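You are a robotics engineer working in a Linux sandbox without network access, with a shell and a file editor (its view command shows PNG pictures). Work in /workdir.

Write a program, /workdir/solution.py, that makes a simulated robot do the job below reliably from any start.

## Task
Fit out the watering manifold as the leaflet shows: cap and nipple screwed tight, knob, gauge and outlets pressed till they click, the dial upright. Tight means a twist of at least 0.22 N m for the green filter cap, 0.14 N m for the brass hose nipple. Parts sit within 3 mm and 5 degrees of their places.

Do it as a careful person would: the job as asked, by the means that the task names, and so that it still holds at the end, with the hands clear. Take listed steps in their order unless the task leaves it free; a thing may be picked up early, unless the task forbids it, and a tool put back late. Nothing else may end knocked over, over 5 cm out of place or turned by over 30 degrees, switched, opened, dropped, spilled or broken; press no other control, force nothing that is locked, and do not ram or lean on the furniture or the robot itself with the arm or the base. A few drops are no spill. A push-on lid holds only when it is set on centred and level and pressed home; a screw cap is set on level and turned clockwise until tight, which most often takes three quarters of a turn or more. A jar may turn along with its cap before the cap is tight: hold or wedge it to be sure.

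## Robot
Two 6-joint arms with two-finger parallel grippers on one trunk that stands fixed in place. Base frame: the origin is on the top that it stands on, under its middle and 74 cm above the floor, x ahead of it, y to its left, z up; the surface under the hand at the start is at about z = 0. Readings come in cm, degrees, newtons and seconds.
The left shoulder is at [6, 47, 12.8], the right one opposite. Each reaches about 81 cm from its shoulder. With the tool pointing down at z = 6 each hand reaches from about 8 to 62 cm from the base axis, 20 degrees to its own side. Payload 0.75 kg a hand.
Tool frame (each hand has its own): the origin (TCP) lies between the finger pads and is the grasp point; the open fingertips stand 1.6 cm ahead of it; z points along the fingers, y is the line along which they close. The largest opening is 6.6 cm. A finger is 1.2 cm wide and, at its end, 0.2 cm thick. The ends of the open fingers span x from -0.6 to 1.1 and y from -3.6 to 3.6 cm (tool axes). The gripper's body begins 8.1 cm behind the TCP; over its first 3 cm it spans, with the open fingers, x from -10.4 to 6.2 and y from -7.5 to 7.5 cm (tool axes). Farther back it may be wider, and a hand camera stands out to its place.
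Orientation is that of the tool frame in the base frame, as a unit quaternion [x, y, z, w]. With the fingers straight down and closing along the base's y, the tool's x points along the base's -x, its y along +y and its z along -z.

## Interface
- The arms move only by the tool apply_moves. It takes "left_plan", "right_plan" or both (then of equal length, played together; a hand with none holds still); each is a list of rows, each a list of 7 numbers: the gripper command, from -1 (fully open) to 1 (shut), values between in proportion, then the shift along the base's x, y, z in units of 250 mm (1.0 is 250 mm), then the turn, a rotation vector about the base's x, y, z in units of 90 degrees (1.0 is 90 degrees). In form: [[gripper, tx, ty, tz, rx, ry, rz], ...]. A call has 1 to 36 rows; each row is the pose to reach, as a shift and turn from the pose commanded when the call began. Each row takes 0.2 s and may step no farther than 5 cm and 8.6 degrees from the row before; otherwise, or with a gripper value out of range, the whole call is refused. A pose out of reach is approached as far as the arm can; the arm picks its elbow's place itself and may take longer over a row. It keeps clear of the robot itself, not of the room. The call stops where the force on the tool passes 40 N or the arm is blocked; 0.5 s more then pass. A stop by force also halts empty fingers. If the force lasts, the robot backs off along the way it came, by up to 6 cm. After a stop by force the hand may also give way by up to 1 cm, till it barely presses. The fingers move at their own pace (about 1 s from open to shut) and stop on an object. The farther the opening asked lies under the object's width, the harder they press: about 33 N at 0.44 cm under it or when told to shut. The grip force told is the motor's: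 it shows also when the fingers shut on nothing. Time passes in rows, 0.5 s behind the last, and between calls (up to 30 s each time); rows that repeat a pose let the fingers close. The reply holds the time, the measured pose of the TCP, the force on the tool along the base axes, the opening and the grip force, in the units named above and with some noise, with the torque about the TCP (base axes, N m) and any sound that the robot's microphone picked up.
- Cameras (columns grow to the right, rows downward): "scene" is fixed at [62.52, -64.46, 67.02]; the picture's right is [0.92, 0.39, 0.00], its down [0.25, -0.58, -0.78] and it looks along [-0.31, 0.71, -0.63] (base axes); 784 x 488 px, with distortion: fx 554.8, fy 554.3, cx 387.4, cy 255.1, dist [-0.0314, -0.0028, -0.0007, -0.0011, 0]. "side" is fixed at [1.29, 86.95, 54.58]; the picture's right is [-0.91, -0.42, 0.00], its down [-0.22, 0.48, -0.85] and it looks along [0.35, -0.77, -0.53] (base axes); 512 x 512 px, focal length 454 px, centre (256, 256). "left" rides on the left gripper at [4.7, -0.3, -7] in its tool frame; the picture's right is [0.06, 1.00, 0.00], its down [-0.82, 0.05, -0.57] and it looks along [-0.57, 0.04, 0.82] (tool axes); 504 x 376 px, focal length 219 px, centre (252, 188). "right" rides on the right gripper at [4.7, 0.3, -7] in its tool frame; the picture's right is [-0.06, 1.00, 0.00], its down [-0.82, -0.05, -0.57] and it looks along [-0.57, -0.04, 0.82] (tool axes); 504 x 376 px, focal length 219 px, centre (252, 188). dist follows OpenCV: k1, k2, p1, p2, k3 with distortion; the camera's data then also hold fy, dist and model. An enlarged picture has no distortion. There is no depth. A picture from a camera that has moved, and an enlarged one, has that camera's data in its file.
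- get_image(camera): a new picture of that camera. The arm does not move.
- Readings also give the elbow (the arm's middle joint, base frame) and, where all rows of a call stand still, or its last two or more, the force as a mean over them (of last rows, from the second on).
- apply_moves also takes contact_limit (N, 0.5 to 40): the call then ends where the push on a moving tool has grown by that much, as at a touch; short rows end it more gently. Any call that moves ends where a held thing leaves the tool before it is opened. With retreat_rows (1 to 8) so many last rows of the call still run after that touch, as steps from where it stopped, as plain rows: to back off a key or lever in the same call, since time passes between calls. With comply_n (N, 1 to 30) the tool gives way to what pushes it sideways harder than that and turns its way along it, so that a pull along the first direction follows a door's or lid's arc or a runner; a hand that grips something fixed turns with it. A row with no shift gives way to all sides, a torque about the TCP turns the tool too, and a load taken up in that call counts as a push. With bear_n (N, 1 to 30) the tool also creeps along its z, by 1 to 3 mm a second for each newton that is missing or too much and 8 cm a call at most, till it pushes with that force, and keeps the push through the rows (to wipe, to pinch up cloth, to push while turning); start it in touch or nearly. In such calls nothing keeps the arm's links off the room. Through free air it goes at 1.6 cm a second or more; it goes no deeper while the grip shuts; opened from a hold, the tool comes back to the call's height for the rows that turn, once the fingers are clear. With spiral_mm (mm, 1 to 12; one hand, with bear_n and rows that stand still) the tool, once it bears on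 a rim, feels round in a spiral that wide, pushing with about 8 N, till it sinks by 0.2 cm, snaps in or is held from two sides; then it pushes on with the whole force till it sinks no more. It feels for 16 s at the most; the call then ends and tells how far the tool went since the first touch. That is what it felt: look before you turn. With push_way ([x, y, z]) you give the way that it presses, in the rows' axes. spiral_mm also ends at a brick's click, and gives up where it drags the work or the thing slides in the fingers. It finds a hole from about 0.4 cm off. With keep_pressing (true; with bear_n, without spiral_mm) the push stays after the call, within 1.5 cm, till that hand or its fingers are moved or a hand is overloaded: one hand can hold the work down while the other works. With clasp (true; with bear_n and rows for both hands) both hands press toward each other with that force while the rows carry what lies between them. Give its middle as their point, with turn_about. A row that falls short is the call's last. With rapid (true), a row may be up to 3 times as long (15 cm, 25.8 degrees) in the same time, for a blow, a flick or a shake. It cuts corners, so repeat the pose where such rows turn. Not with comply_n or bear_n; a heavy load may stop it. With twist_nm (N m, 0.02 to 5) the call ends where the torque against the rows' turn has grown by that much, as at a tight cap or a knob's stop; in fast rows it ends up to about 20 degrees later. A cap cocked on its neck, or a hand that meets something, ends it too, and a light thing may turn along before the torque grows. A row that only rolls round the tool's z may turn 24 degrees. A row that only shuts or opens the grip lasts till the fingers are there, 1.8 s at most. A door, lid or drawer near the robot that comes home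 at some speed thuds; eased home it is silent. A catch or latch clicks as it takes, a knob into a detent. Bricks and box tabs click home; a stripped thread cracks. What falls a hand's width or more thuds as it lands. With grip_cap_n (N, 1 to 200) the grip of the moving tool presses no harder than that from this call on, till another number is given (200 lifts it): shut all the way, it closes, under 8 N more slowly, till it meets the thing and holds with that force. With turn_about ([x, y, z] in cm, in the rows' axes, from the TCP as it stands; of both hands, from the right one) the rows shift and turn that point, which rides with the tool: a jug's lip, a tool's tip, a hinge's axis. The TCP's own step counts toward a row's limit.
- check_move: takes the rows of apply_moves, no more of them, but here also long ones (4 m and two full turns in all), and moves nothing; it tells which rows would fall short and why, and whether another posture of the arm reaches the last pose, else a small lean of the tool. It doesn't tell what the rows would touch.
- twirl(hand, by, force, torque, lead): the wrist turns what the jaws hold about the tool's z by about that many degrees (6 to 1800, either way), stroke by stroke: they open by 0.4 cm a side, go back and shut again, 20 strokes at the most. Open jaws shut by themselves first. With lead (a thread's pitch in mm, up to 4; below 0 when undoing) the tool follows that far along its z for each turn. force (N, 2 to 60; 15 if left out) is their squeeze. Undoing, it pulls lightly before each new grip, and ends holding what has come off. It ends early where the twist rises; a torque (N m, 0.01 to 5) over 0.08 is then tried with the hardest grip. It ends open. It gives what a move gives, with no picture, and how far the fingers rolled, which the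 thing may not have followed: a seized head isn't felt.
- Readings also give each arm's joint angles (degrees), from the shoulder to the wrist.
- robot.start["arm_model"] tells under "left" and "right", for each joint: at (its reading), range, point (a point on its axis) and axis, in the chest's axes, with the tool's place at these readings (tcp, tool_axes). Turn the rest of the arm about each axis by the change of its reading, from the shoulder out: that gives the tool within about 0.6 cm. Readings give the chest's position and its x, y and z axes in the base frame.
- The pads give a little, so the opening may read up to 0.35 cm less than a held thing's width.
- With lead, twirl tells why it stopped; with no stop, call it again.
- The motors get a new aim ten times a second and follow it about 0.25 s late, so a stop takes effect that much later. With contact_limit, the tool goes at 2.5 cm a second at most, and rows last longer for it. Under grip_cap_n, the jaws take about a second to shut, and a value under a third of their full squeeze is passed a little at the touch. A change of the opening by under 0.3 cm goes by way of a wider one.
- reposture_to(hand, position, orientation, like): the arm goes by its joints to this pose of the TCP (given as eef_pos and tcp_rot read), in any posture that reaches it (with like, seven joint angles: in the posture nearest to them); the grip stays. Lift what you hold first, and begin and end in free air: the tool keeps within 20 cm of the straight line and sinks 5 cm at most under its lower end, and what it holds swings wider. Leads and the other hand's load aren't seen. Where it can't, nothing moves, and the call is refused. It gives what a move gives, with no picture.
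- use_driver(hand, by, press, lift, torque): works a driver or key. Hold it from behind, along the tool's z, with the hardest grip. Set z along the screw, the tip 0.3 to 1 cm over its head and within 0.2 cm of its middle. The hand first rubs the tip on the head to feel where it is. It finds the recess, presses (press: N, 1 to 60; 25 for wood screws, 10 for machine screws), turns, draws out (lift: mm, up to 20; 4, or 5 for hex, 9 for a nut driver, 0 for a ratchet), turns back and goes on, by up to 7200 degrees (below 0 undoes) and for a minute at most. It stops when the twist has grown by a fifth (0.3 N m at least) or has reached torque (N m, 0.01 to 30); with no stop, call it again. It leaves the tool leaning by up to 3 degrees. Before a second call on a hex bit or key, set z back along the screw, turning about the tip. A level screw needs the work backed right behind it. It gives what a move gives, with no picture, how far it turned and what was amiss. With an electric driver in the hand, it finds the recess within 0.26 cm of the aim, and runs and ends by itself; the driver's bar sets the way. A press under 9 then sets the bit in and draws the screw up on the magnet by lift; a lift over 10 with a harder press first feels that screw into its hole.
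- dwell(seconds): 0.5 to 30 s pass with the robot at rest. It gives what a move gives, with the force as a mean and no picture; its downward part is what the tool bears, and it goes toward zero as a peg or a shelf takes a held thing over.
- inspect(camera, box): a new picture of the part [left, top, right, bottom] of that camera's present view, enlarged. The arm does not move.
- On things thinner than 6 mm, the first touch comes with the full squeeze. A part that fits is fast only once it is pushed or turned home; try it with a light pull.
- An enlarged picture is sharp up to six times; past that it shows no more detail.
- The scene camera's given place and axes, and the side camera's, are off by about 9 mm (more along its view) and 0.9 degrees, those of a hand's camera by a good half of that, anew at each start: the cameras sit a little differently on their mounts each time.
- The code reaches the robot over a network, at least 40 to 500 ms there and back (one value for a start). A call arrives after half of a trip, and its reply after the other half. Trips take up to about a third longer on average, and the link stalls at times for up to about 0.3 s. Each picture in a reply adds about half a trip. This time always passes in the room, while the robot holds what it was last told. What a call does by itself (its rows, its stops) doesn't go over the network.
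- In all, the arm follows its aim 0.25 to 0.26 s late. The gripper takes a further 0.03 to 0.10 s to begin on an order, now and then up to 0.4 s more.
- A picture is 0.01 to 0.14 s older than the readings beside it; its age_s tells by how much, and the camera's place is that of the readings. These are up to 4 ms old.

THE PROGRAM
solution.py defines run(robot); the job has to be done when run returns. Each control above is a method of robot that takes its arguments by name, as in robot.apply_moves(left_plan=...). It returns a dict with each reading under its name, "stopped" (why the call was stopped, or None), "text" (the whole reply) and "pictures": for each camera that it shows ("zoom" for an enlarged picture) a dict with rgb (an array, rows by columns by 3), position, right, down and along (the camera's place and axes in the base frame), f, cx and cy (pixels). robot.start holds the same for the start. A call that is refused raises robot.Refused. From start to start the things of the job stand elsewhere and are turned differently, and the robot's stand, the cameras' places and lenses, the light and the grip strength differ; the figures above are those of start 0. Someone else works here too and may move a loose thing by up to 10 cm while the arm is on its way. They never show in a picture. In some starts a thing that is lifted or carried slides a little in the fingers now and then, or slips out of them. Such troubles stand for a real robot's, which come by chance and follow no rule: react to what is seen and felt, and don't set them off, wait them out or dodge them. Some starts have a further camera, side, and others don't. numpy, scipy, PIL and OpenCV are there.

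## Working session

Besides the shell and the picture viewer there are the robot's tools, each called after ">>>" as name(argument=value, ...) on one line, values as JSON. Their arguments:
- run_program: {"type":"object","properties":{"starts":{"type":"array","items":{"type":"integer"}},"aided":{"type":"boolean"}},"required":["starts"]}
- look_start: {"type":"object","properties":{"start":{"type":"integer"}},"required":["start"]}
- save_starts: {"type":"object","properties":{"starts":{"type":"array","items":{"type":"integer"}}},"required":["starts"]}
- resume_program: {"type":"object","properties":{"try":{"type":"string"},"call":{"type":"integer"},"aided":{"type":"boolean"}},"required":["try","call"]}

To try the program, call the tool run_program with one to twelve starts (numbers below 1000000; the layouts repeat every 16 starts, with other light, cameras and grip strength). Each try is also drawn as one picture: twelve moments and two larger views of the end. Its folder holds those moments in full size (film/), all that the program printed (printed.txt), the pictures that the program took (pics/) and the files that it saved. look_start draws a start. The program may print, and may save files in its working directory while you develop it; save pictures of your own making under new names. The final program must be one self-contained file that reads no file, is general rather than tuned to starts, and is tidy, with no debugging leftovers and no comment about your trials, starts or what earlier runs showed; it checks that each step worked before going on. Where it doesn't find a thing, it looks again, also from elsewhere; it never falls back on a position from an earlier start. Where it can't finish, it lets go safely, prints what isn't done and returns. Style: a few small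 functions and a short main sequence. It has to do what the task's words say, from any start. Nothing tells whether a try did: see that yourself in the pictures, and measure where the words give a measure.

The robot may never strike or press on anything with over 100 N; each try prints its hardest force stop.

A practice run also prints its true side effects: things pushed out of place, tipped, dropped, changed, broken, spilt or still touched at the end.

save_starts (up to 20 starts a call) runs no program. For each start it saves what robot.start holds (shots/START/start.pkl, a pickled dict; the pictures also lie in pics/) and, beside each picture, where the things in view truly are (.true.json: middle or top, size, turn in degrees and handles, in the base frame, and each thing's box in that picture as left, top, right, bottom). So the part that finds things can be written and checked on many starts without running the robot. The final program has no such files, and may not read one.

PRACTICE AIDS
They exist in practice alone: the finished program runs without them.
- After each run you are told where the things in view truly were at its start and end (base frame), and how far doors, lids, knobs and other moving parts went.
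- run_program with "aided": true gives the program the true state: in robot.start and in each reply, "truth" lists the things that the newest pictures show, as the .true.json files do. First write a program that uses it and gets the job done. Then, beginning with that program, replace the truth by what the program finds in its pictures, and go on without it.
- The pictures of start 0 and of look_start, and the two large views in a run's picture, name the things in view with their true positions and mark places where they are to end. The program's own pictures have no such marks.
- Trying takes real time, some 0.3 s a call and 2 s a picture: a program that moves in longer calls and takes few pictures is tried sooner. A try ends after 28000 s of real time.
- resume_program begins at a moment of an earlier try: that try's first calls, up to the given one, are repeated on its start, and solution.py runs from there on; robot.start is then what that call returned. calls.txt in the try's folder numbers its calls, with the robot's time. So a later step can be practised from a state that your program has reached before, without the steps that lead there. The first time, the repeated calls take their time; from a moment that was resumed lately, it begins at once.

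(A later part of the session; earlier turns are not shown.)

```bash
cd /workdir/dev; cat src/f_room.py src/g_plan.py src/h_survey.py
```

```text
# ---------------------------------------------------------------- keeping clear

CELL, CORNER, GRID = .25, np.array([-20., -85.]), (420, 680)
MARGINS = (.25, .5, 1, 1.75)


def cells(points):
    """Row and column of the table's grid under each point."""
    index = np.clip((np.asarray(points)[..., :2] - CORNER) / CELL + .5, 0, np.array(GRID) - 1).astype(int)
    return index[..., 0], index[..., 1]


def stamp(heights, points, radius, top):
    """Raise the height map to `top` within `radius` of the points' convex hull."""
    hull, area = cv2.convexHull(np.int32(np.c_[cells(points)][:, ::-1])), np.zeros(GRID, np.uint8)
    cv2.fillConvexPoly(area, hull, 1)
    cv2.polylines(area, [hull], True, 1, max(1, int(2 * radius / CELL + .5)))
    np.maximum(heights, area * np.float32(top), out=heights)


def surface(kind, frame=np.eye(4), count=16):
    """Points on the circles of a part's profile."""
    angles = np.linspace(0, 2 * np.pi, count, endpoint=False)
    return put(frame, [(r * x, r * y, z) for r, z in PROFILES[kind] for x, y in zip(np.cos(angles), np.sin(angles))])


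def block_points(xs, ys, zs, spacing=1.3):
    """Points on the faces of a box."""
    ticks = [np.linspace(a, b, int((b - a) / spacing) + 2) for a, b in (xs, ys, zs)]
    points = np.array(list(product(*ticks)))
    return points[((points == points.min(0)) | (points == points.max(0))).any(1)]


HAND_BODY = np.vstack([block_points((-3.8, 3.8), (-7.7, 7.7), (-11, -7.7)), block_points((3, 6.5), (-2, 2), (-8, -5.3)),
                       block_points((-10.8, 6.5), (-4, 4), (-12, -7.7), 1.7),
                       block_points((-4.5, 4.5), (-4.5, 4.5), (-23, -13), 3)])
FINGER_BODY = np.array([(-.11 - .35 * back + x * (1 + .55 * back), y * (.15 + .45 * back), 1.61 - back)
                        for back in (0, .5, 1, 1.7, 2.5, 3.5, 4.5, 6, 7.5) for x in (0, .5, 1) for y in (0, .5, 1)])


def hand_points(opening):
    return np.vstack([HAND_BODY, *both_fingers(FINGER_BODY, opening)])


class Room:
    """The heights of everything that the hands must keep off, widened by several margins."""

    def __init__(self, heights):
        kernels = [cv2.getStructuringElement(cv2.MORPH_ELLIPSE, (2 * int(m / CELL) + 1,) * 2) for m in MARGINS]
        self.heights, self.widened = heights, np.array([cv2.dilate(heights, kernel) for kernel in kernels])

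    def clearance(self, points):
        """How many of the margins the points keep."""
        return int((self.widened[(slice(None), *cells(points))] <= points[:, 2]).all(1).sum())


def fixed_heights(arms, manifold, leaflets):
    """The robot, the manifold, the leaflets, the wall behind them, and the neighbours' things at both ends."""
    x, y = np.float32(CORNER[:, None, None] + CELL * np.indices(GRID))
    wall = min(leaflet[0, 3] for leaflet in leaflets) + LEAFLET_TO_WALL - 1
    heights = np.select([x > wall, y > 61, y < -53], [99, 9, 10])
    for leaflet in leaflets:
        behind, beside = np.moveaxis(put(inv(leaflet), np.dstack([x, y, 0 * x]))[..., :2], 2, 0)
        slope = np.minimum((behind + 1) / LEAFLET_DEPTH, 1) * LEAFLET_TOP
        heights = np.float32(np.maximum(heights, slope * (abs(beside) < LEAFLET_HALF + .7)))
    stamp(heights, [(0, 0)], 5.5, 5)
    stamp(heights, [(0, 0), (-10, 0)], 4, 99)
    for arm in arms:
        for radius, top in ((10.8, 1), (7.5, 18)):
            stamp(heights, [arm.shoulder], radius, top)
    if manifold is not None:
        stamp(heights, put(manifold, list(product((-PLATE_X, PLATE_X), (-PLATE_Y, PLATE_Y), [0]))), 0, PLATE_TOP)
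        for start, end, radius in PIPES:
            stamp(heights, put(manifold, [(*start, 0), (*end, 0)]), radius, PIPE_Z + radius)
        for profile, at in UPRIGHTS:
            for radius, top in profile[1:4:2]:
                stamp(heights, put(manifold, [(*at, 0)]), radius, top)
    return heights


def raised(arm, tool, height):
    """A reachable pose at `height`, as nearly over the given one as can be."""
    outward = unit((tool[:3, 3] - arm.shoulder) * [1, 1, 0])
    poses = [shifted(tool, max(height - tool[2, 3], 0) * Z + k * outward) for k in sorted(range(-20, 11), key=abs)]
    return next((each for each in poses if arm.slack(each) > -radians(3)), tool)


def travel(arm, goal, room, load=np.zeros((0, 3))):
    """Move to a tool pose by whichever of several ways keeps the hand and its load clearest."""
    start, points = arm.tool, np.vstack([hand_points(max(arm.width, arm.opening)), load])

    def cost(way):
        tools = joint_path(arm, way, .4)
        crowding = np.array([len(MARGINS) - room.clearance(put(tool, points) - 1.5 * Z) for tool in tools])
        return (crowding ** 2).sum() + .05 * len(tools)

    middle = pose(tool_axes(0, 0), (30, 25 * arm.side, 24))
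    ways = [[start, raised(arm, start, height), *via, raised(arm, goal, height), goal]
            for via in ([], [middle]) for height in (0, 15, 20, 26)]
    arm.demand(arm.follow(joint_path(arm, min(ways, key=cost))))
    if norm(arm.tool[:3, 3] - goal[:3, 3]) > 3:
        raise Trouble(f'the {arm.name} arm did not arrive')


# ---------------------------------------------------------------- choosing grasps

# For each part: the height of the grip point, the width there, and how far the fingertips reach below it.
GRIPS = {'ring': (.5, 4.6, .2), 'screen': (5.05, 2.42, .7), 'cap': (2.8, 4.7, 1.4), 'nipple': (1.1, 2.86, .65),
         'knob': (2.55, 3, .55), 'gauge': (3, 4, .65), 'plug': (2.45, 1.6, .55), 'dripper': (2.4, 1.9, .5),
         'mister': (5.7, 1.54, .8)}
YAWS = radians(np.arange(0, 360, 15))
LEANS = radians([-35, -25, -12, 0, 10, 20, 30, 40, 46, 52])


class Part:
    """A part and where it is: the frame has its origin at the foot and z along the axis."""

    def __init__(self, kind, frame):
        self.kind, self.frame, self.shape, self.seated = kind, frame, SHAPES[kind], False
        self.radius, self.height = np.max(PROFILES[kind], axis=0)
        self.width = GRIPS[kind][1]

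    @property
    def middle(self):
        return put(self.frame, self.height / 2 * Z)

    @property
    def points(self):
        return surface(self.kind, self.frame)

    @property
    def upright(self):
        return self.frame[2, 2] > np.cos(radians(6))

    def is_on(self, seat):
        return self.upright and norm((self.frame - seat)[:2, 3]) < .5 and abs(self.frame[2, 3] - seat[2, 3] - .3) < .7


def pad_point(down, depth):
    """The middle of the pad at `depth` above its lowest corner, for a direction `down` in the tool frame."""
    levels = PAD @ down
    lowest = levels.argmax()
    sides = (slice(None, lowest + 1), slice(None, lowest - 1, -1))
    return np.mean([[np.interp(levels[lowest] - depth, levels[side], c) for c in PAD[side].T] for side in sides], axis=0)


def grasp_pose(part, yaw, lean):
    """The tool pose that takes the part with the fingers closing across its axis."""
    height, _, depth = GRIPS[part.kind]
    axis = part.frame[:3, 2]
    axes = tool_axes(yaw, lean)
    axes = turn(np.cross(axes[:, 1], unit(axes[:, 1] - (axes[:, 1] @ axis) * axis))) @ axes
    if abs(axis[2]) < .8 and part.kind != 'ring':
        depth = min(depth + .3, put(part.frame, height * Z)[2] - part.points[:, 2].min() - .25)
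    pad = pad_point(-axes[2], max(depth, .2))
    if part.kind in TIGHT and lean == 0:
        pad[0] = 0
    return pose(axes, put(part.frame, height * Z) - axes @ pad)


def pose_cost(arm, tool, points, room):
    """How unwelcome a tool pose is, with the approach from above; infinite where it cannot be used."""
    slack = min(arm.slack(tool), arm.slack(shifted(tool, 4 * Z)) + radians(5)) if tool[2, 2] < -.5 else -1
    if slack < 0:
        return np.inf
    joints = arm.solve(tool)
    crowding = (np.inf, 4, 1.5, .4, 0)[room.clearance(put(tool, points))]
    posture = 6 * max(0, radians(20) - slack) + .25 * abs(joints[5] - joints[0]) + .3 * abs(joints[3])
    return crowding + posture + 4 * (np.arcsin(-tool[2, 0]) - radians(8)) ** 2


def picks(arms, part, room, leans=LEANS):
    """The usable grasps of a part where it lies, cheapest first: (cost, arm, yaw, lean)."""
    axis, points = part.frame[:3, 2], hand_points(min(part.width + 1.3, 6.6))
    yaws = YAWS if abs(axis[2]) > .98 else np.arctan2(axis[1], axis[0]) + np.array([0, np.pi])
    found = [(pose_cost(arm, grasp_pose(part, yaw, lean), points, room), arm, yaw, lean)
             for arm, yaw, lean in product(arms, yaws, leans)]
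    return sorted((grasp for grasp in found if grasp[0] < np.inf), key=itemgetter(0))


def best_goal(arm, part, held, goals, room):
    """Of the (cost, frame) that `goals` lists for a part held like this, the cheapest with the hand's cost added."""
    points, to_tool, best = hand_points(part.width + .8), inv(held), (np.inf, None)
    for cost, goal in goals(held):
        if cost < best[0]:
            best = min(best, (cost + pose_cost(arm, goal @ to_tool, points, room), goal), key=itemgetter(0))
    return best


def best_grasp(part, grasps, goals, room):
    """The least cost of bringing the part to one of the goals, and the grasp (arm, yaw, lean) that does it."""
    least, best, tried = np.inf, None, set()
    for cost, arm, yaw, lean in grasps:
        held = inv(grasp_pose(part, yaw, lean)) @ part.frame
        alike = arm, lean, yaw * (part.kind == 'gauge' or not part.upright)
        if alike not in tried and cost < least:
            tried.add(alike)
            cost += best_goal(arm, part, held, goals, room)[0]
            if cost < least:
                least, best = cost, (arm, yaw, lean)
    return least, best


def seat_goals(part, seat):
    """The part on its seat, turned any way; but the gauge with its dial upright."""
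    return lambda held: [(0, seat @ pose(turn(yaw * Z))) for yaw in (YAWS[:1] if part.kind == 'gauge' else YAWS)]


def rest_goals(part, room, taker):
    """The part on a free spot that both arms reach: upright if it can be, else lying with its head toward `taker`."""
    free = cv2.distanceTransform(np.uint8(room.heights == 0), cv2.DIST_L2, 3) * CELL
    spots = [np.array([x, y, 0.]) for x in range(13, 25) for y in range(-14, 15)]
    spot = max(spots, key=lambda spot: min(free[cells(spot)], 8) - .1 * norm(spot - (19, 4 * taker.side, 0)))
    tilts = {0: 8 * (part.kind == 'mister'), 90: 6, -90: 6}
    if part.kind in TIGHT or part.kind == 'ring':
        tilts.update({10: 1, -10: 1, 20: 2.5, -20: 2.5})

    def goals(held):
        square = turn(np.arctan2(held[1, 0], held[1, 1]) * Z)
        for (tilt, cost), yaw in product(tilts.items(), YAWS):
            frame = pose(turn(yaw * Z) @ turn(radians(tilt) * Y) @ square)
            points = surface(part.kind, frame)
            place = spot - np.r_[points[:, :2].mean(0), points[:, 2].min()]
            yield cost + 3 * (abs(tilt) == 90) * (1 - frame[1, 2] * taker.side), shifted(frame, place)
    return goals


# ---------------------------------------------------------------- finding the parts

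# Each colour's hue (degrees) and the contrast with its surroundings that counts as clear; white and dark have no hue.
COLOURS = {'red': (0, .4), 'orange': (-40, .2), 'yellow': (-82, .35), 'green': (-148, .2), 'blue': (125, .2),
           'white': (None, .12), 'dark': (None, -.25), 'wood': (-55, .15)}
COLOUR_OF = {'dripper': 'red', 'ring': 'orange', 'screen': 'yellow', 'nipple': 'yellow', 'cap': 'green', 'mister': 'blue',
             'gauge': 'white', 'plug': 'white', 'knob': 'dark'}
SUPPORTS = np.array([0, PLATE_TOP, BLOCK_TOP])
LEVELS = np.arange(.4, 6.5, .7)
VOXELS = np.stack(np.meshgrid(np.arange(0, 68, .5), np.arange(-64, 64, .5), LEVELS, indexing='ij'), -1, dtype=np.float32)


def colour_maps(picture, table_tone, window=41):
    """For each pixel and colour, from 0 to 1, how clearly it has that colour and stands out from what is around."""
    mix = np.float32([[1 / 3, 1, 0], [1 / 3, -1, -1], [1 / 3, 0, 1]])
    own = (picture.tone - table_tone) @ mix - np.float32([0, .08, .09])
    around = (np.log(cv2.medianBlur(picture.rgb, window).astype(np.float32) + 20) - table_tone) @ mix - np.float32([0, .08, .09])
    hue, strength = np.arctan2(own[..., 2], own[..., 1]), np.hypot(own[..., 1], own[..., 2])
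    maps = []
    for name, (degrees, clear) in COLOURS.items():
        if degrees is None:
            maps.append((own - around)[..., 0] / clear * (strength < .13))
        else:
            way = np.float32([0, np.cos(radians(degrees)), np.sin(radians(degrees))])
            maps.append((own - around * (name != 'wood')) @ way / clear * (np.cos(hue - radians(degrees)) > .9) * (strength > clear))
    return np.clip(np.dstack(maps) * 2 - 1, 0, 1)


def colour_votes(pictures, tones, fixtures):
    """For each voxel and colour, the share of the views that see that colour there."""
    points = VOXELS.reshape(-1, 3)
    votes, views = np.zeros((len(points), len(COLOURS)), np.float32), np.full(len(points), .3, np.float32)
    for picture in pictures:
        picture.place()
        for hull in fixtures:
            picture.cover(hull)
        offsets = points - np.float32(picture.camera[:3, 3])
        distance = norm(offsets, axis=1)
        seen = np.nonzero((distance < 60) & (-offsets[:, 2] > .4 * distance))[0]
        seen = seen[picture.shows(points[seen])]
        column, row = np.int32(picture.project(points[seen])[0] + .5).T
        weight = np.minimum(35 / distance[seen], 1) ** 3
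        votes[seen] += colour_maps(picture, tones[picture.arm])[row, column] * weight[:, None]
        views[seen] += weight
        picture.place()
    return dict(zip(COLOURS, (votes / views[:, None]).T.reshape(-1, *VOXELS.shape[:3])))


def likely_places(kind, votes):
    """Where the votes suggest a part of a kind, likeliest first: (score, middle of its coloured body)."""
    radius = np.max(PROFILES[kind], axis=0)[0]
    reach = np.hypot(*np.mgrid[-6:7, -6:7]) / 2
    stencil = np.float32((reach <= radius) & (reach >= (kind == 'ring') * 1.8))
    rim = np.float32((abs(reach - radius - .9) < .5) | (reach < (kind == 'ring') * 1.2))
    score = cv2.filter2D(votes ** 2, -1, stencil / stencil.sum() - .5 * rim / rim.sum())
    top = score.max(2)
    peaks = np.argwhere((top == cv2.dilate(top, np.ones((7, 7)))) & (top > .05))
    places = []
    for i, j in peaks:
        near = np.s_[max(i - 5, 0):i + 6, max(j - 5, 0):j + 6]
        weights = np.maximum(score[near] - .6 * top[i, j], 0)[..., None]
        places.append((top[i, j], (VOXELS[near] * weights).sum((0, 1, 2)) / weights.sum()))
    return sorted(places, key=lambda item: -item[0])


def manifold_hulls(manifold):
    """Point sets whose convex hulls make up the manifold's pipework."""
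    ring = np.array([(np.cos(a), np.sin(a), 0) for a in np.arange(8) * np.pi / 4])
    hulls = [np.vstack([ring * (profile[i][0] + .1) + (*at, z) for z in (PLATE_TOP, profile[i][1] + .1)])
             for profile, at in UPRIGHTS for i in (1, 3)]
    for start, end, radius in PIPES:
        across = ring @ np.array([np.cross(unit(np.r_[np.subtract(end, start), 0]), Z), Z, Z]) * (radius + .1)
        hulls.append(np.vstack([across + (*at, PIPE_Z) for at in (start, end)]))
    return [put(manifold, hull) for hull in hulls]


def block_heights(votes):
    """A height map of the wooden blocks, from the votes for their colour."""
    tops = cv2.morphologyEx(np.uint8(votes[..., abs(LEVELS - BLOCK_TOP).argmin()] > .5), cv2.MORPH_CLOSE, np.ones((5, 5)))
    tops, heights = cv2.morphologyEx(tops, cv2.MORPH_OPEN, np.ones((9, 9))), np.zeros(GRID, np.float32)
    count, labels = cv2.connectedComponents(tops)
    for label in range(1, count):
        stamp(heights, VOXELS[labels == label, 0], .25, BLOCK_TOP)
    return heights


def table_tone(pictures):
    spots = VOXELS[24:90:3, 40:220:3, 0].reshape(-1, 3)
    return np.median(np.vstack([sample(p.tone, p.project(spots)[0][None])[0][p.shows(spots)] for p in pictures]), axis=0)


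def nearest_views(pictures, place):
    """The five nearest pictures that show a place from above."""
    around = place + np.array([(2, 2, 0), (-2, 2, 0), (2, -2, 0), (-2, -2, 0), (0, 0, 2)])
    views = [p for p in pictures if p.shows(around).all() and unit(p.camera[:3, 3] - place)[2] > .5]
    return sorted(views, key=lambda picture: norm(picture.camera[:3, 3] - place))[:5]


def candidates(kind, votes, pictures, allowed):
    """The parts of a kind that the pictures suggest, taken as upright, each with a score for colour and outline."""
    places = []
    for score, place in likely_places(kind, votes):
        if allowed(place) and all(norm((place - other)[:2]) > 1.5 for _, other in places):
            places.append((score, place))
    for score, place in places[:30 if kind == 'plug' else 8]:
        views = nearest_views(pictures, place)
        fits = [fit(SHAPES[kind], pose(place=(*place[:2], z)), views, (.5, .35, .2, .15), FREE_SHIFT) for z in SUPPORTS]
        frame, share, _ = max(fits, key=itemgetter(1))
        yield share + score / 2, Part(kind, frame)


def recognise(part, pictures):
    """Fit a part to close pictures: as it was thought to lie, or else with its axis any way. Returns the share."""
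    def attempt(axes, swing):
        start = pose(axes, part.middle - axes[:, 2] * part.height / 2)
        return locate(part.shape, start, pictures, (swing,) * 3 + (1.5, 1.5, 1.2), 2000)[:2]

    found = [attempt(part.frame[:3, :3] @ turn(flip * X), .04) for flip in (0, np.pi)]
    if max(share for _, share in found) < .7:
        found += [attempt(turn(2.4 * k * Z) @ turn(np.arccos(1 - (k + .5) / 30) * Y), .22) for k in range(60)]
    frame, share, _ = fit(part.shape, max(found, key=itemgetter(1))[0], pictures, (.15, .1, .05, .05), (.1,) * 3 + (.3,) * 3)
    if part.kind in LAID_IN and frame[2, 2] < 0:
        frame = frame @ pose(turn(np.pi * X), part.height * Z)
    part.frame = frame
    return share


FREE_SHIFT = (.001, .001, .001, .5, .5, .15)
DIAL = np.array([(x, y, 3.9) for x, y in product(np.arange(-1.8, 1.8, .04), repeat=2) if np.hypot(x, y) < 1.75])


def dial_turn(picture, frame):
    """The turn about a gauge's axis that points the frame's x to the top of the dial, told by its green and red arcs."""
    tone = sample(picture.tone, picture.project(put(frame, DIAL))[0][None])[0]
    redness = tone[:, 0] - tone[:, 1] - np.median(tone[:, 0] - tone[:, 1])
    green, red = redness < np.percentile(redness, 5) / 2, redness > np.percentile(redness, 97.5) / 2
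    x, y, _ = DIAL[green].mean(0) - DIAL[red].mean(0)
    say('dial', np.hypot(x, y), np.degrees(np.arctan2(y, x)) - 39.3)  #dev
    if not abs(np.hypot(x, y) - 1.97) < .3:
        raise Trouble('the dial could not be read')
    return pose(turn((np.arctan2(y, x) - radians(39.3)) * Z))
```

```bash
cd /workdir/dev; cat src/i_bench.py src/j_work.py
```

```text
# ---------------------------------------------------------------- the work place

# Views of the manifold for the left arm (mirrored for the right): place along it, yaw, lean, distance.
MANIFOLD_VIEWS = ((0, 0, 20, 17), (0, -50, 25, 15), (3, -100, 0, 15), (10, -40, -10, 14), (5, 70, 10, 15))
# Views of the table likewise: x, y, yaw, lean.
TABLE_VIEWS = ((16, 12, 0, -8), (20, 32, -40, -15), (31, 10, -90, 5), (34, 21, -90, 0), (34, 33, -90, 0), (34, 45, -90, 0),
               (32, 57, -90, 0), (45, 48, -20, 0), (47, 30, 0, 0))


class Bench:
    """The robot and all that it knows of its work place."""

    def __init__(self, robot):
        self.link = Link(robot)
        self.arms = [Arm(self.link, 'left'), Arm(self.link, 'right')]
        self.calibration = Calibration(self.arms)
        self.leaflets = [pose(place=(47.5, y, 0)) for y in (-63, -21, 21, 63)]  # kept off all along till they are seen
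        self.clutter = np.zeros(GRID, np.float32)
        self.parts, self.doubts, self.hold, self.outdated = [], [], None, True
        self.random = np.random.default_rng(0)

    @property
    def manifold(self):
        return self.calibration.manifold

    def loose(self, kind=None):
        return [part for part in self.parts if not part.seated and kind in (None, part.kind)]

    def room(self, without=None, also=()):
        heights = np.maximum(fixed_heights(self.arms, self.manifold, self.leaflets), self.clutter)
        for part in (*self.parts, *also):
            if part is not without:
                stamp(heights, part.points, 0, part.points[:, 2].max())
        return Room(heights)

    def park(self, arm):
        goal = pose(tool_axes(0, 0), (30, 50 * arm.side, 26))
        if norm(arm.tool[:3, 3] - goal[:3, 3]) > 8:
            travel(arm, goal, self.room())

    def go(self, arm, goal):
        """Move one arm, with the other one out of its way."""
        self.park(self.arms[arm.side > 0])
        if self.hold:
            travel(arm, goal, self.room(self.hold.part), surface(self.hold.part.kind, self.hold.held))
        else:
            travel(arm, goal, self.room())

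    def close_up(self, arm, part, margin=4):
        picture = arm.look(part.middle, max(part.height, 2 * part.radius) + margin)
        picture.blockers = [(MANIFOLD, self.manifold)] + [
            (other.shape, other.frame) for other in self.parts if other is not part and norm(other.middle - part.middle) < 12]
        return picture

    def as_seen(self, arm, seat):
        """A frame on the manifold, corrected by where the arm's camera sees the manifold now."""
        picture = arm.look()
        picture.blockers = [(part.shape, part.frame) for part in self.parts if norm(part.middle - seat[:3, 3]) < 25]
        frame, share, _ = fit(MANIFOLD, self.manifold, [picture], (.5, .3, .2, .1, .1), (.01,) * 3 + (.3,) * 3)
        if share < .6:
            frame, share, _ = locate(MANIFOLD, frame, [picture], (.03, .03, .03, 1, 1, 1))
        say('   manifold %.2f' % share, (frame @ inv(self.manifold) @ seat - seat)[:3, 3])  #dev
        if share < .4:
            raise Trouble('the manifold was not where it had been')
        return frame @ inv(self.manifold) @ seat


def calibrate(bench, arm):
    """Learn where an arm's hand and camera truly are from its fingers and from views of the manifold."""
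    calibration = bench.calibration
    for x, y in ((30, 10), (27, 0), (33, 18), (25, 12)):
        bench.go(arm, pose(tool_axes(0, radians(12)), (x, y * arm.side, 28)))
        for opening in (3, 6.6):
            arm.grip(opening)
            calibration.note_fingers(arm.look(put(arm.tool, .8 * Z), opening + 1))
        pictures = [arm.look()]
        if bench.manifold is None:
            calibration.note_manifold(pictures[0], pose(place=(35, 4, 0)), (.09, .09, .3, 8, 15, 1.2), 30000)
        else:
            calibration.note_manifold(pictures[0], bench.manifold, (.09, .09, .2, 4, 4, 1.5), 15000)
        if bench.manifold is None:
            continue
        for y, yaw, lean, distance in MANIFOLD_VIEWS:
            axes = tool_axes(radians(yaw * arm.side), radians(lean))
            goal = pose(axes, put(bench.manifold, (0, y * arm.side, 4)) - axes @ (1.5, 0, distance))
            inward = unit((arm.shoulder - goal[:3, 3]) * [1, 1, 0])
            bench.go(arm, next((shifted(goal, k * inward) for k in range(30)
                                if arm.slack(shifted(goal, k * inward)) > radians(5)), goal))
            pictures.append(arm.look())
            calibration.note_manifold(pictures[-1], bench.manifold, (.08, .08, .1, 2.5, 2.5, 1.5), 8000)
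        for picture in pictures:
            if picture not in calibration.agreeing(arm):
                calibration.note_manifold(picture, bench.manifold, (.02, .02, .02, .6, .6, .6))
        say(arm.name, ' '.join('%.2f/%.1f' % (calibration.sightings[p][-1], norm(calibration.miss(p))) if p in calibration.sightings else '-' for p in pictures), len(calibration.fingers))  #dev
        _pk.dump((calibration.guess, calibration.values), open('cal.pkl', 'wb'))  #dev
        if len(calibration.agreeing(arm)) >= 4 and any(seen_by is arm for seen_by, _, _ in calibration.fingers):
            return
    raise Trouble(f'the {arm.name} camera did not find the manifold')


def find_leaflets(bench, pictures):
    """Narrow the keep-out along the wall to the leaflet behind the manifold and its neighbour on the right."""
    found = []
    for y, span in ((bench.manifold[1, 3], 12), (-66, 8)):
        guess = pose(place=(52, y, 0))
        views = sorted(pictures, key=lambda picture: -picture.shows(put(guess, LEAFLET.creases[:, :3])).sum())[:8]
        found.append(locate(LEAFLET, guess, views, (0, 0, .08, 6, span, 0), 10000))
    say('leaflets', [(f[0][:2, 3], round(f[1], 2)) for f in found])  #dev
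    if found[0][1] > .2:
        bench.leaflets = [found[0][0], found[1][0] if found[1][1] > .2 else pose(place=(found[0][0][0, 3] - 1, -60, 0))]


def view_table(bench):
    """Pictures of the whole table from both hands, each time from somewhat other places."""
    pictures, scatter = [], min(len(bench.doubts), 2)
    for arm in sorted(bench.arms, key=lambda arm: abs(arm.tool[1, 3])):
        arm.grip(6.6)
        for x, y, yaw, lean in TABLE_VIEWS:
            dx, dy, dyaw = bench.random.uniform(-1, 1, 3) * scatter * (1, 1.5, 8)
            bench.go(arm, pose(tool_axes(radians(yaw * arm.side + dyaw), radians(lean)), (x + dx, y * arm.side + dy, 28)))
            pictures.append(arm.look())
    return pictures


def survey(bench):
    """Look the table over and note the likeliest place of each part that is still loose, and what else stands about."""
    pictures = view_table(bench)
    if len(bench.leaflets) > 2:
        find_leaflets(bench, pictures + list(bench.calibration.sightings))
    bench.parts = [part for part in bench.parts if part.seated]
    tones = {arm: table_tone([picture for picture in pictures if picture.arm is arm]) for arm in bench.arms}
    fixtures = manifold_hulls(bench.manifold) + [(part.points - part.middle) * 1.1 + part.middle for part in bench.parts]
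    votes = colour_votes(pictures, tones, fixtures)
    taken = fixed_heights(bench.arms, None, bench.leaflets)
    wanted = Counter(kind for kind, _, _ in STEPS) - Counter(part.kind for part in bench.parts)
    found = [(score - .25 * sum(doubt.kind == kind and norm(doubt.middle - part.middle) < 2 for doubt in bench.doubts), part)
             for kind in wanted
             for score, part in candidates(kind, votes[COLOUR_OF[kind]], pictures, lambda place: taken[cells(place)] < 2)]
    bench.clutter = block_heights(votes['wood'])
    for score, part in sorted(found, key=itemgetter(0), reverse=True):
        gap = min((norm(other.middle - part.middle) for other in bench.parts), default=99)
        if wanted[part.kind] > 0 and gap > 1.5:
            wanted[part.kind] -= 1
            bench.parts.append(part)
            say('  found', part.kind, part.frame[:3, 3], round(score, 2))  #dev
        elif part.kind == 'nipple' and score > .45 and gap > 5:
            stamp(bench.clutter, part.points, 0, part.height)
    bench.outdated = False


def viewpoints(bench, part):
    """An arm and two tool poses from which its camera sees a part closely and from different sides."""
    room, around, points, views = bench.room(), bench.room(part).heights, hand_points(6.6), []
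    for arm, yaw, lean in product(bench.arms, YAWS[::2], radians([-20, 0, 15, 30])):
        axes = tool_axes(yaw, lean)
        tool = pose(axes, part.middle - (part.height / 2 + 6.5) * axes[:, 2])
        sight = np.linspace(part.middle, (tool @ arm.mount)[:3, 3], 30)
        cost = pose_cost(arm, tool, points, room) + (around[cells(sight)] > sight[:, 2] - 1).sum() / 4 - 3 * lean
        if cost < np.inf:
            views.append((cost, arm, tool, unit(sight[-1] - sight[0])))
    pairs = [(a[0] + b[0] + 10 * max(a[3] @ b[3] - .6, 0) + .3 * norm(a[1].solve(a[2]) - b[1].solve(b[2])), a[1], a[2], b[2])
             for a, b in combinations(views, 2) if a[1] is b[1]]
    if not pairs:
        raise Trouble(f'a {part.kind} lies out of reach')
    pairs = sorted(pairs, key=itemgetter(0))[:1 + 10 * len(bench.doubts)]
    return pairs[bench.random.integers(len(pairs))][1:]


def study(bench, part):
    """Look at a part closely and settle just how it lies. If it is not there, the table is to be surveyed anew."""
    doubt, bench.outdated = Part(part.kind, part.frame), True
    bench.doubts.append(doubt)
    (arm, *tools), pictures = viewpoints(bench, part), []
    arm.opening = 6.6
    for tool in tools:
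        bench.go(arm, tool)
        pictures.append(bench.close_up(arm, part, 5))
    share = recognise(part, pictures)
    say(' study', part.kind, arm.name, 'share %.2f' % share, part.frame[:3, 3], 'axis', part.frame[:3, 2], tr(part))  #dev
    if share < .55:
        part.frame = doubt.frame
        raise Trouble(f'the {part.kind} was not where it had been seen')
    if part.upright:
        part.frame = pose(place=part.frame[:3, 3])
    gaps = SUPPORTS - part.points[:, 2].min()
    part.frame = shifted(part.frame, min(gaps, key=abs) * (abs(gaps).min() < .35) * Z)
    if part.kind == 'gauge' and part.upright:
        part.frame = part.frame @ dial_turn(pictures[-1], fit(part.shape, part.frame, pictures[-1:], (.3, .1), FREE_SHIFT)[0])
    bench.doubts.pop()
    bench.outdated = False


# ---------------------------------------------------------------- handling a part

FINGERTIP = np.array([.4, 0, 1.3])


class Hold:
    """A part in a hand; `held` is the part's frame in the tool frame."""

    def __init__(self, bench, arm, part):
        self.bench, self.arm, self.part = bench, arm, part
        self.held = inv(arm.tool) @ part.frame
        self.held[1, 3] -= put(self.held, GRIPS[part.kind][0] * Z)[1]

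    @property
    def frame(self):
        return self.arm.tool @ self.held

    def tool_at(self, goal, height=0):
        return shifted(goal, height * Z) @ inv(self.held)

    def height_over(self, goal):
        return self.frame[2, 3] - goal[2, 3]

    def measure(self):
        """See how the part sits in the fingers; returns whether it has slid."""
        part = self.part
        part.frame = self.frame
        picture = self.bench.close_up(self.arm, part)
        axes = picture.tool[:3, :3]
        frame, share, _ = fit(part.shape, part.frame, [picture], (.3, .2, .1, .05), (.02, .03, .02, .3, .2, .3), axes)
        other, better, _ = locate(part.shape, part.frame, [picture], (.04, .4, .04, 1.2, .15, 1.2), 3000, axes)
        slid = better > share + .08
        if slid:
            frame, share, _ = fit(part.shape, other, [picture], (.2, .1, .05), (.05, .1, .05, .3, .2, .3), axes)
        say('   held %.2f %.2f' % (share, better), 'SLID' * int(slid), np.degrees(step_between(self.held, inv(picture.tool) @ frame)[:3]), step_between(self.held, inv(picture.tool) @ frame)[3:], 'w', self.arm.width, tr(part))  #dev
        if share < .4:
            raise Trouble(f'the {part.kind} was not seen in the fingers')
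        if part.kind == 'gauge' and part.upright:
            frame = frame @ dial_turn(picture, frame)
        part.frame, self.held = frame, inv(picture.tool) @ frame
        return slid

    def release(self):
        self.part.frame = self.frame
        self.arm.grip(self.part.width + .8)
        self.bench.hold = None
        self.arm.sink(-self.part.height + GRIPS[self.part.kind][0] - 3.5, 1)


def pick(bench, part, arm, yaw, lean):
    """Come down over a part, check its place once more, and grip it."""
    grasp = grasp_pose(part, yaw, lean)
    over = part.points[:, 2].max() - put(grasp, PAD)[:, 2].min() + .6
    arm.opening = min(part.width + 1.3, 6.6)
    bench.go(arm, shifted(grasp, (over + 3.5) * Z))
    arm.ease(shifted(grasp, (over + 1.2) * Z), FINGERTIP)
    frame, share, _ = locate(part.shape, part.frame, [bench.close_up(arm, part)], (.003, .003, .003, 1, 1, .15))
    say(' pick', arm.name, np.degrees([yaw, lean]), 'share %.2f' % share, (frame - part.frame)[:3, 3], 'call', len(LOG), 't', bench.link.reading['time_s'])  #dev
    if share < .5:
        raise Trouble(f'the {part.kind} had been moved')
    part.frame = frame
    grasp = grasp_pose(part, yaw, lean)
    arm.settle(shifted(grasp, over * Z), FINGERTIP, .12)
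    for _ in range(2):
        depth = (put(arm.tool, FINGERTIP) - put(grasp, FINGERTIP))[2]
        if depth > .08:
            arm.demand(arm.sink(depth))
    if part.kind == 'ring' and part.upright:
        arm.bear(3, 4)
    say('  at', put(arm.tool, FINGERTIP) - put(grasp, FINGERTIP))  #dev
    arm.grip(0)
    say('  width', arm.width, tr(part))  #dev
    if abs(arm.width - part.width + .1) > .45:
        arm.grip(part.width + 1.3)
        raise Trouble(f'the {part.kind} was not gripped')
    bench.hold = Hold(bench, arm, part)
    return bench.hold


def carry(hold, goals, clear):
    """Lift the part and bring it over the best of the goals, `clear` and 3 cm above it; returns that goal."""
    bench, arm, part = hold.bench, hold.arm, hold.part
    room = bench.room(part)
    beside = room.widened[-1][cells(surface(part.kind, hold.frame))].max()
    arm.demand(arm.sink(-np.clip(min(beside, 9) + 1 - hold.frame[2, 3], 3, 8), 1))
    for _ in range(3):
        cost, goal = best_goal(arm, part, hold.held, goals, room)
        if goal is None:
            break
        bench.go(arm, hold.tool_at(goal, clear + 3))
        if not hold.measure():
            return goal
    raise Trouble(f'the {part.kind} sat too badly in the fingers')


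def set_down(hold):
    """Put the held part on a free spot in the middle of the table."""
    arm, part = hold.arm, hold.part
    goal = carry(hold, rest_goals(part, hold.bench.room(part), taker(hold.bench, part)), 1)
    say(' set down', goal[:3, 3], goal[:3, 2])  #dev
    arm.ease(hold.tool_at(goal, 1), hold.held[:3, 3])
    for _ in range(2):
        height = surface(part.kind, hold.frame)[:, 2].min()
        if height > .05:
            arm.sink(height + .1, .3)
    hold.release()


def taker(bench, part):
    """The arm that is nearer to where a part belongs."""
    place = next(place for kind, place, _ in STEPS if kind == part.kind)
    return bench.arms[int(put(bench.manifold, place)[1] < 0)]


def line_up(hold, goal, clear):
    """Bring the part's foot just over its socket, by eye; returns the goal as the camera sees it from there."""
    arm, seen = hold.arm, goal
    arm.ease(hold.tool_at(goal, clear + 1.5), hold.held[:3, 3])
    for _ in range(4):
        hold.measure()
        seen = hold.bench.as_seen(arm, goal)
        miss = step_between(hold.frame, shifted(seen, (clear + .5) * Z))
        say('  miss', np.degrees(miss[:3]), miss[3:])  #dev
        if norm(miss[3:5]) < .1 and abs(miss[5]) < .4 and norm(miss[:3]) < radians(2):
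            break
        arm.ease(hold.tool_at(seen, clear + .5), hold.held[:3, 3])
        arm.settle(hold.tool_at(seen, clear + .5), hold.held[:3, 3])
    return seen


def insert(hold, goal, mouth, clear):
    """Line the part up and feel it into its socket, as far as it goes with a light push."""
    arm, kind = hold.arm, hold.part.kind
    for _ in range(3):
        seen = line_up(hold, goal, clear)
        if kind == 'ring':
            arm.sink(hold.height_over(seen) - .1, .3)
        else:
            arm.sink(max(hold.height_over(seen) - mouth - .5, 0))
            arm.bear(4, 14 if kind == 'screen' else 7)
            say('  bear4 %.2f' % hold.height_over(seen), arm.link.clicks, tr(hold.part))  #dev
            if hold.height_over(seen) > mouth - .35:
                arm.bear(6, spiral_mm=3)
                if kind == 'screen':
                    arm.bear(4, 14)
        say('  in %.2f' % hold.height_over(seen), arm.link.clicks, tr(hold.part))  #dev
        if hold.height_over(seen) < mouth - .3:
            return seen
        arm.demand(arm.sink(hold.height_over(seen) - clear - 3, 1))
    raise Trouble(f'the {kind} did not enter its socket')


def press_home(hold, seat, clicks):
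    """Press harder and harder till the part clicks."""
    for force in (8, 11, 15, 20, 25):
        if hold.arm.link.clicks > clicks:
            return
        hold.arm.bear(force)
        say('  press', force, '%.2f' % hold.height_over(seat), hold.arm.link.clicks, tr(hold.part))  #dev


def screw_tight(hold):
    """Turn the part clockwise till a fresh grip meets half as much twist again as the task asks."""
    arm, kind = hold.arm, hold.part.kind
    for _ in range(8):
        reply = arm.link.call('twirl', hand=arm.name, by=1440, force=15, torque=1.5 * TIGHT[kind], lead=2)
        say('  twirl', reply['fingers rolled'], reply['strokes'], [l for l in reply['text'].split('\n') if l.startswith('stopped')], arm.tool[:3, 3], tr(hold.part))  #dev
        if 'rose to the torque' in reply['text'] and reply['fingers rolled'] < 30:
            return
    raise Trouble(f'the {kind} did not get tight')


def check_seated(bench, arm, part, seat):
    """Make sure by eye that the part is all the way on its seat."""
    part.frame = seat
    seen = bench.as_seen(arm, seat)
    picture = bench.close_up(arm, part)
    frame, share, _ = locate(part.shape, seen, [picture], (.02, .02, .001, .03, .03, 1.2), 1000)
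    say('  seated? share %.2f' % share, (frame - seen)[:3, 3], tr(part))  #dev
    if part.kind == 'gauge' and share > .5:  #dev
        say('  dial off', np.degrees(step_between(seen, frame @ dial_turn(picture, frame))[:3]))  #dev
    if share < .5 or abs(frame[2, 3] - seen[2, 3]) > .28:
        raise Trouble(f'the {part.kind} is not on its seat')
    part.seated = True


# ---------------------------------------------------------------- the job

def plan(bench, part, seat):
    """A grasp for a part, and whether it takes the part to the seat or only to a better place on the table."""
    room, level = bench.room(part), part.kind in (*TIGHT, 'ring')
    grasps = picks(bench.arms, part, room)
    cost, grasp = np.inf, None
    if seat is not None and (part.upright or not (level or part.kind == 'gauge')):
        cost, grasp = best_grasp(part, [g for g in grasps if g[3] == 0 or not level], seat_goals(part, seat), room)
    if cost > 7:
        detour, other = best_grasp(part, grasps, rest_goals(part, room, taker(bench, part)), room)
        say(' plan direct %.1f relay %.1f' % (cost, detour), len(grasps))  #dev
        if detour + 5 < cost:
            return other, False
    if grasp is None:
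        raise Trouble(f'no way was found to take a {part.kind}')
    return grasp, True


def clear_way(bench, kind, seat):
    """Move off those loose parts that the fingers could not get at once this seat is taken."""
    for part in bench.loose():
        if part.kind != kind and norm((part.frame - seat)[:2, 3]) < 8:
            now, then = (min([g[0] for g in picks(bench.arms, part, bench.room(part, also))], default=99)
                         for also in ((), [Part(kind, seat)]))
            if then > now + 2:
                say(' clear', part.kind, now, then)  #dev
                study(bench, part)
                set_down(pick(bench, part, *plan(bench, part, None)[0]))


def attempt(bench, kind, place, mouth):
    """One go at a step of the leaflet; returns whether the step is done."""
    if bench.outdated or not bench.loose(kind):
        survey(bench)
    if not bench.loose(kind):
        raise Trouble(f'no {kind} was found')
    seat = bench.manifold @ pose(place=place)
    clear_way(bench, kind, seat)
    part = min(bench.loose(kind), key=lambda part: (not part.is_on(seat), abs(part.frame[0, 3] - bench.manifold[0, 3])))
    study(bench, part)
    grasp, direct = plan(bench, part, seat)
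    in_place, clicks = part.is_on(seat) and kind not in LAID_IN, bench.link.clicks
    hold = pick(bench, part, *grasp)
    if not direct:
        set_down(hold)
        return False
    if not in_place:
        clear = max(mouth, bench.room(part).heights[cells(seat[:3, 3])]) - place[2]
        seat_seen = insert(hold, carry(hold, seat_goals(part, seat), clear), mouth - place[2], clear)
    if kind in TIGHT:
        screw_tight(hold)
    elif kind not in LAID_IN:
        press_home(hold, seat, clicks)
    hold.release()
    check_seated(bench, hold.arm, part, seat)
    return True


def let_go(bench):
    """After a mishap: put down what is still held, and raise the hands."""
    hold = bench.hold
    if hold and hold.arm.width < .5 * hold.part.width:
        bench.parts.remove(hold.part)
        bench.hold, bench.outdated = None, True
    elif hold:
        try:
            set_down(hold)
        except Trouble:
            if hold.arm.width > .5 * hold.part.width:
                hold.arm.sink(hold.arm.tool[2, 3], contact_limit=6)
            hold.release()
            bench.outdated = True
    for arm in bench.arms:
        arm.sink(-np.clip(14 - arm.tool[2, 3], 0, 6), 1)


def do_step(bench, step):
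    """Try a step till it is done; returns whether it is."""
    for _ in range(10):
        say('\n==', step[0], 'call', len(LOG), 't', bench.link.reading['time_s'])  #dev
        try:
            if attempt(bench, *step):
                return True
        except Trouble as trouble:
            print(f'{step[0]}: {trouble}')
            say('TROUBLE', trouble, 'call', len(LOG))  #dev
            let_go(bench)
    return False


def run(robot):
    bench, undone = Bench(robot), list(STEPS)
    try:
        for arm in bench.arms:
            calibrate(bench, arm)
        for step in STEPS:
            if not (step in FILTER_STEPS and step != undone[0]) and do_step(bench, step):
                undone.remove(step)
        for arm in bench.arms:
            bench.park(arm)
    except Trouble as trouble:
        print(f'Stopped: {trouble}')
    print('Not done: ' + ', '.join(kind for kind, _, _ in undone) if undone else 'The manifold is fitted out.')
```

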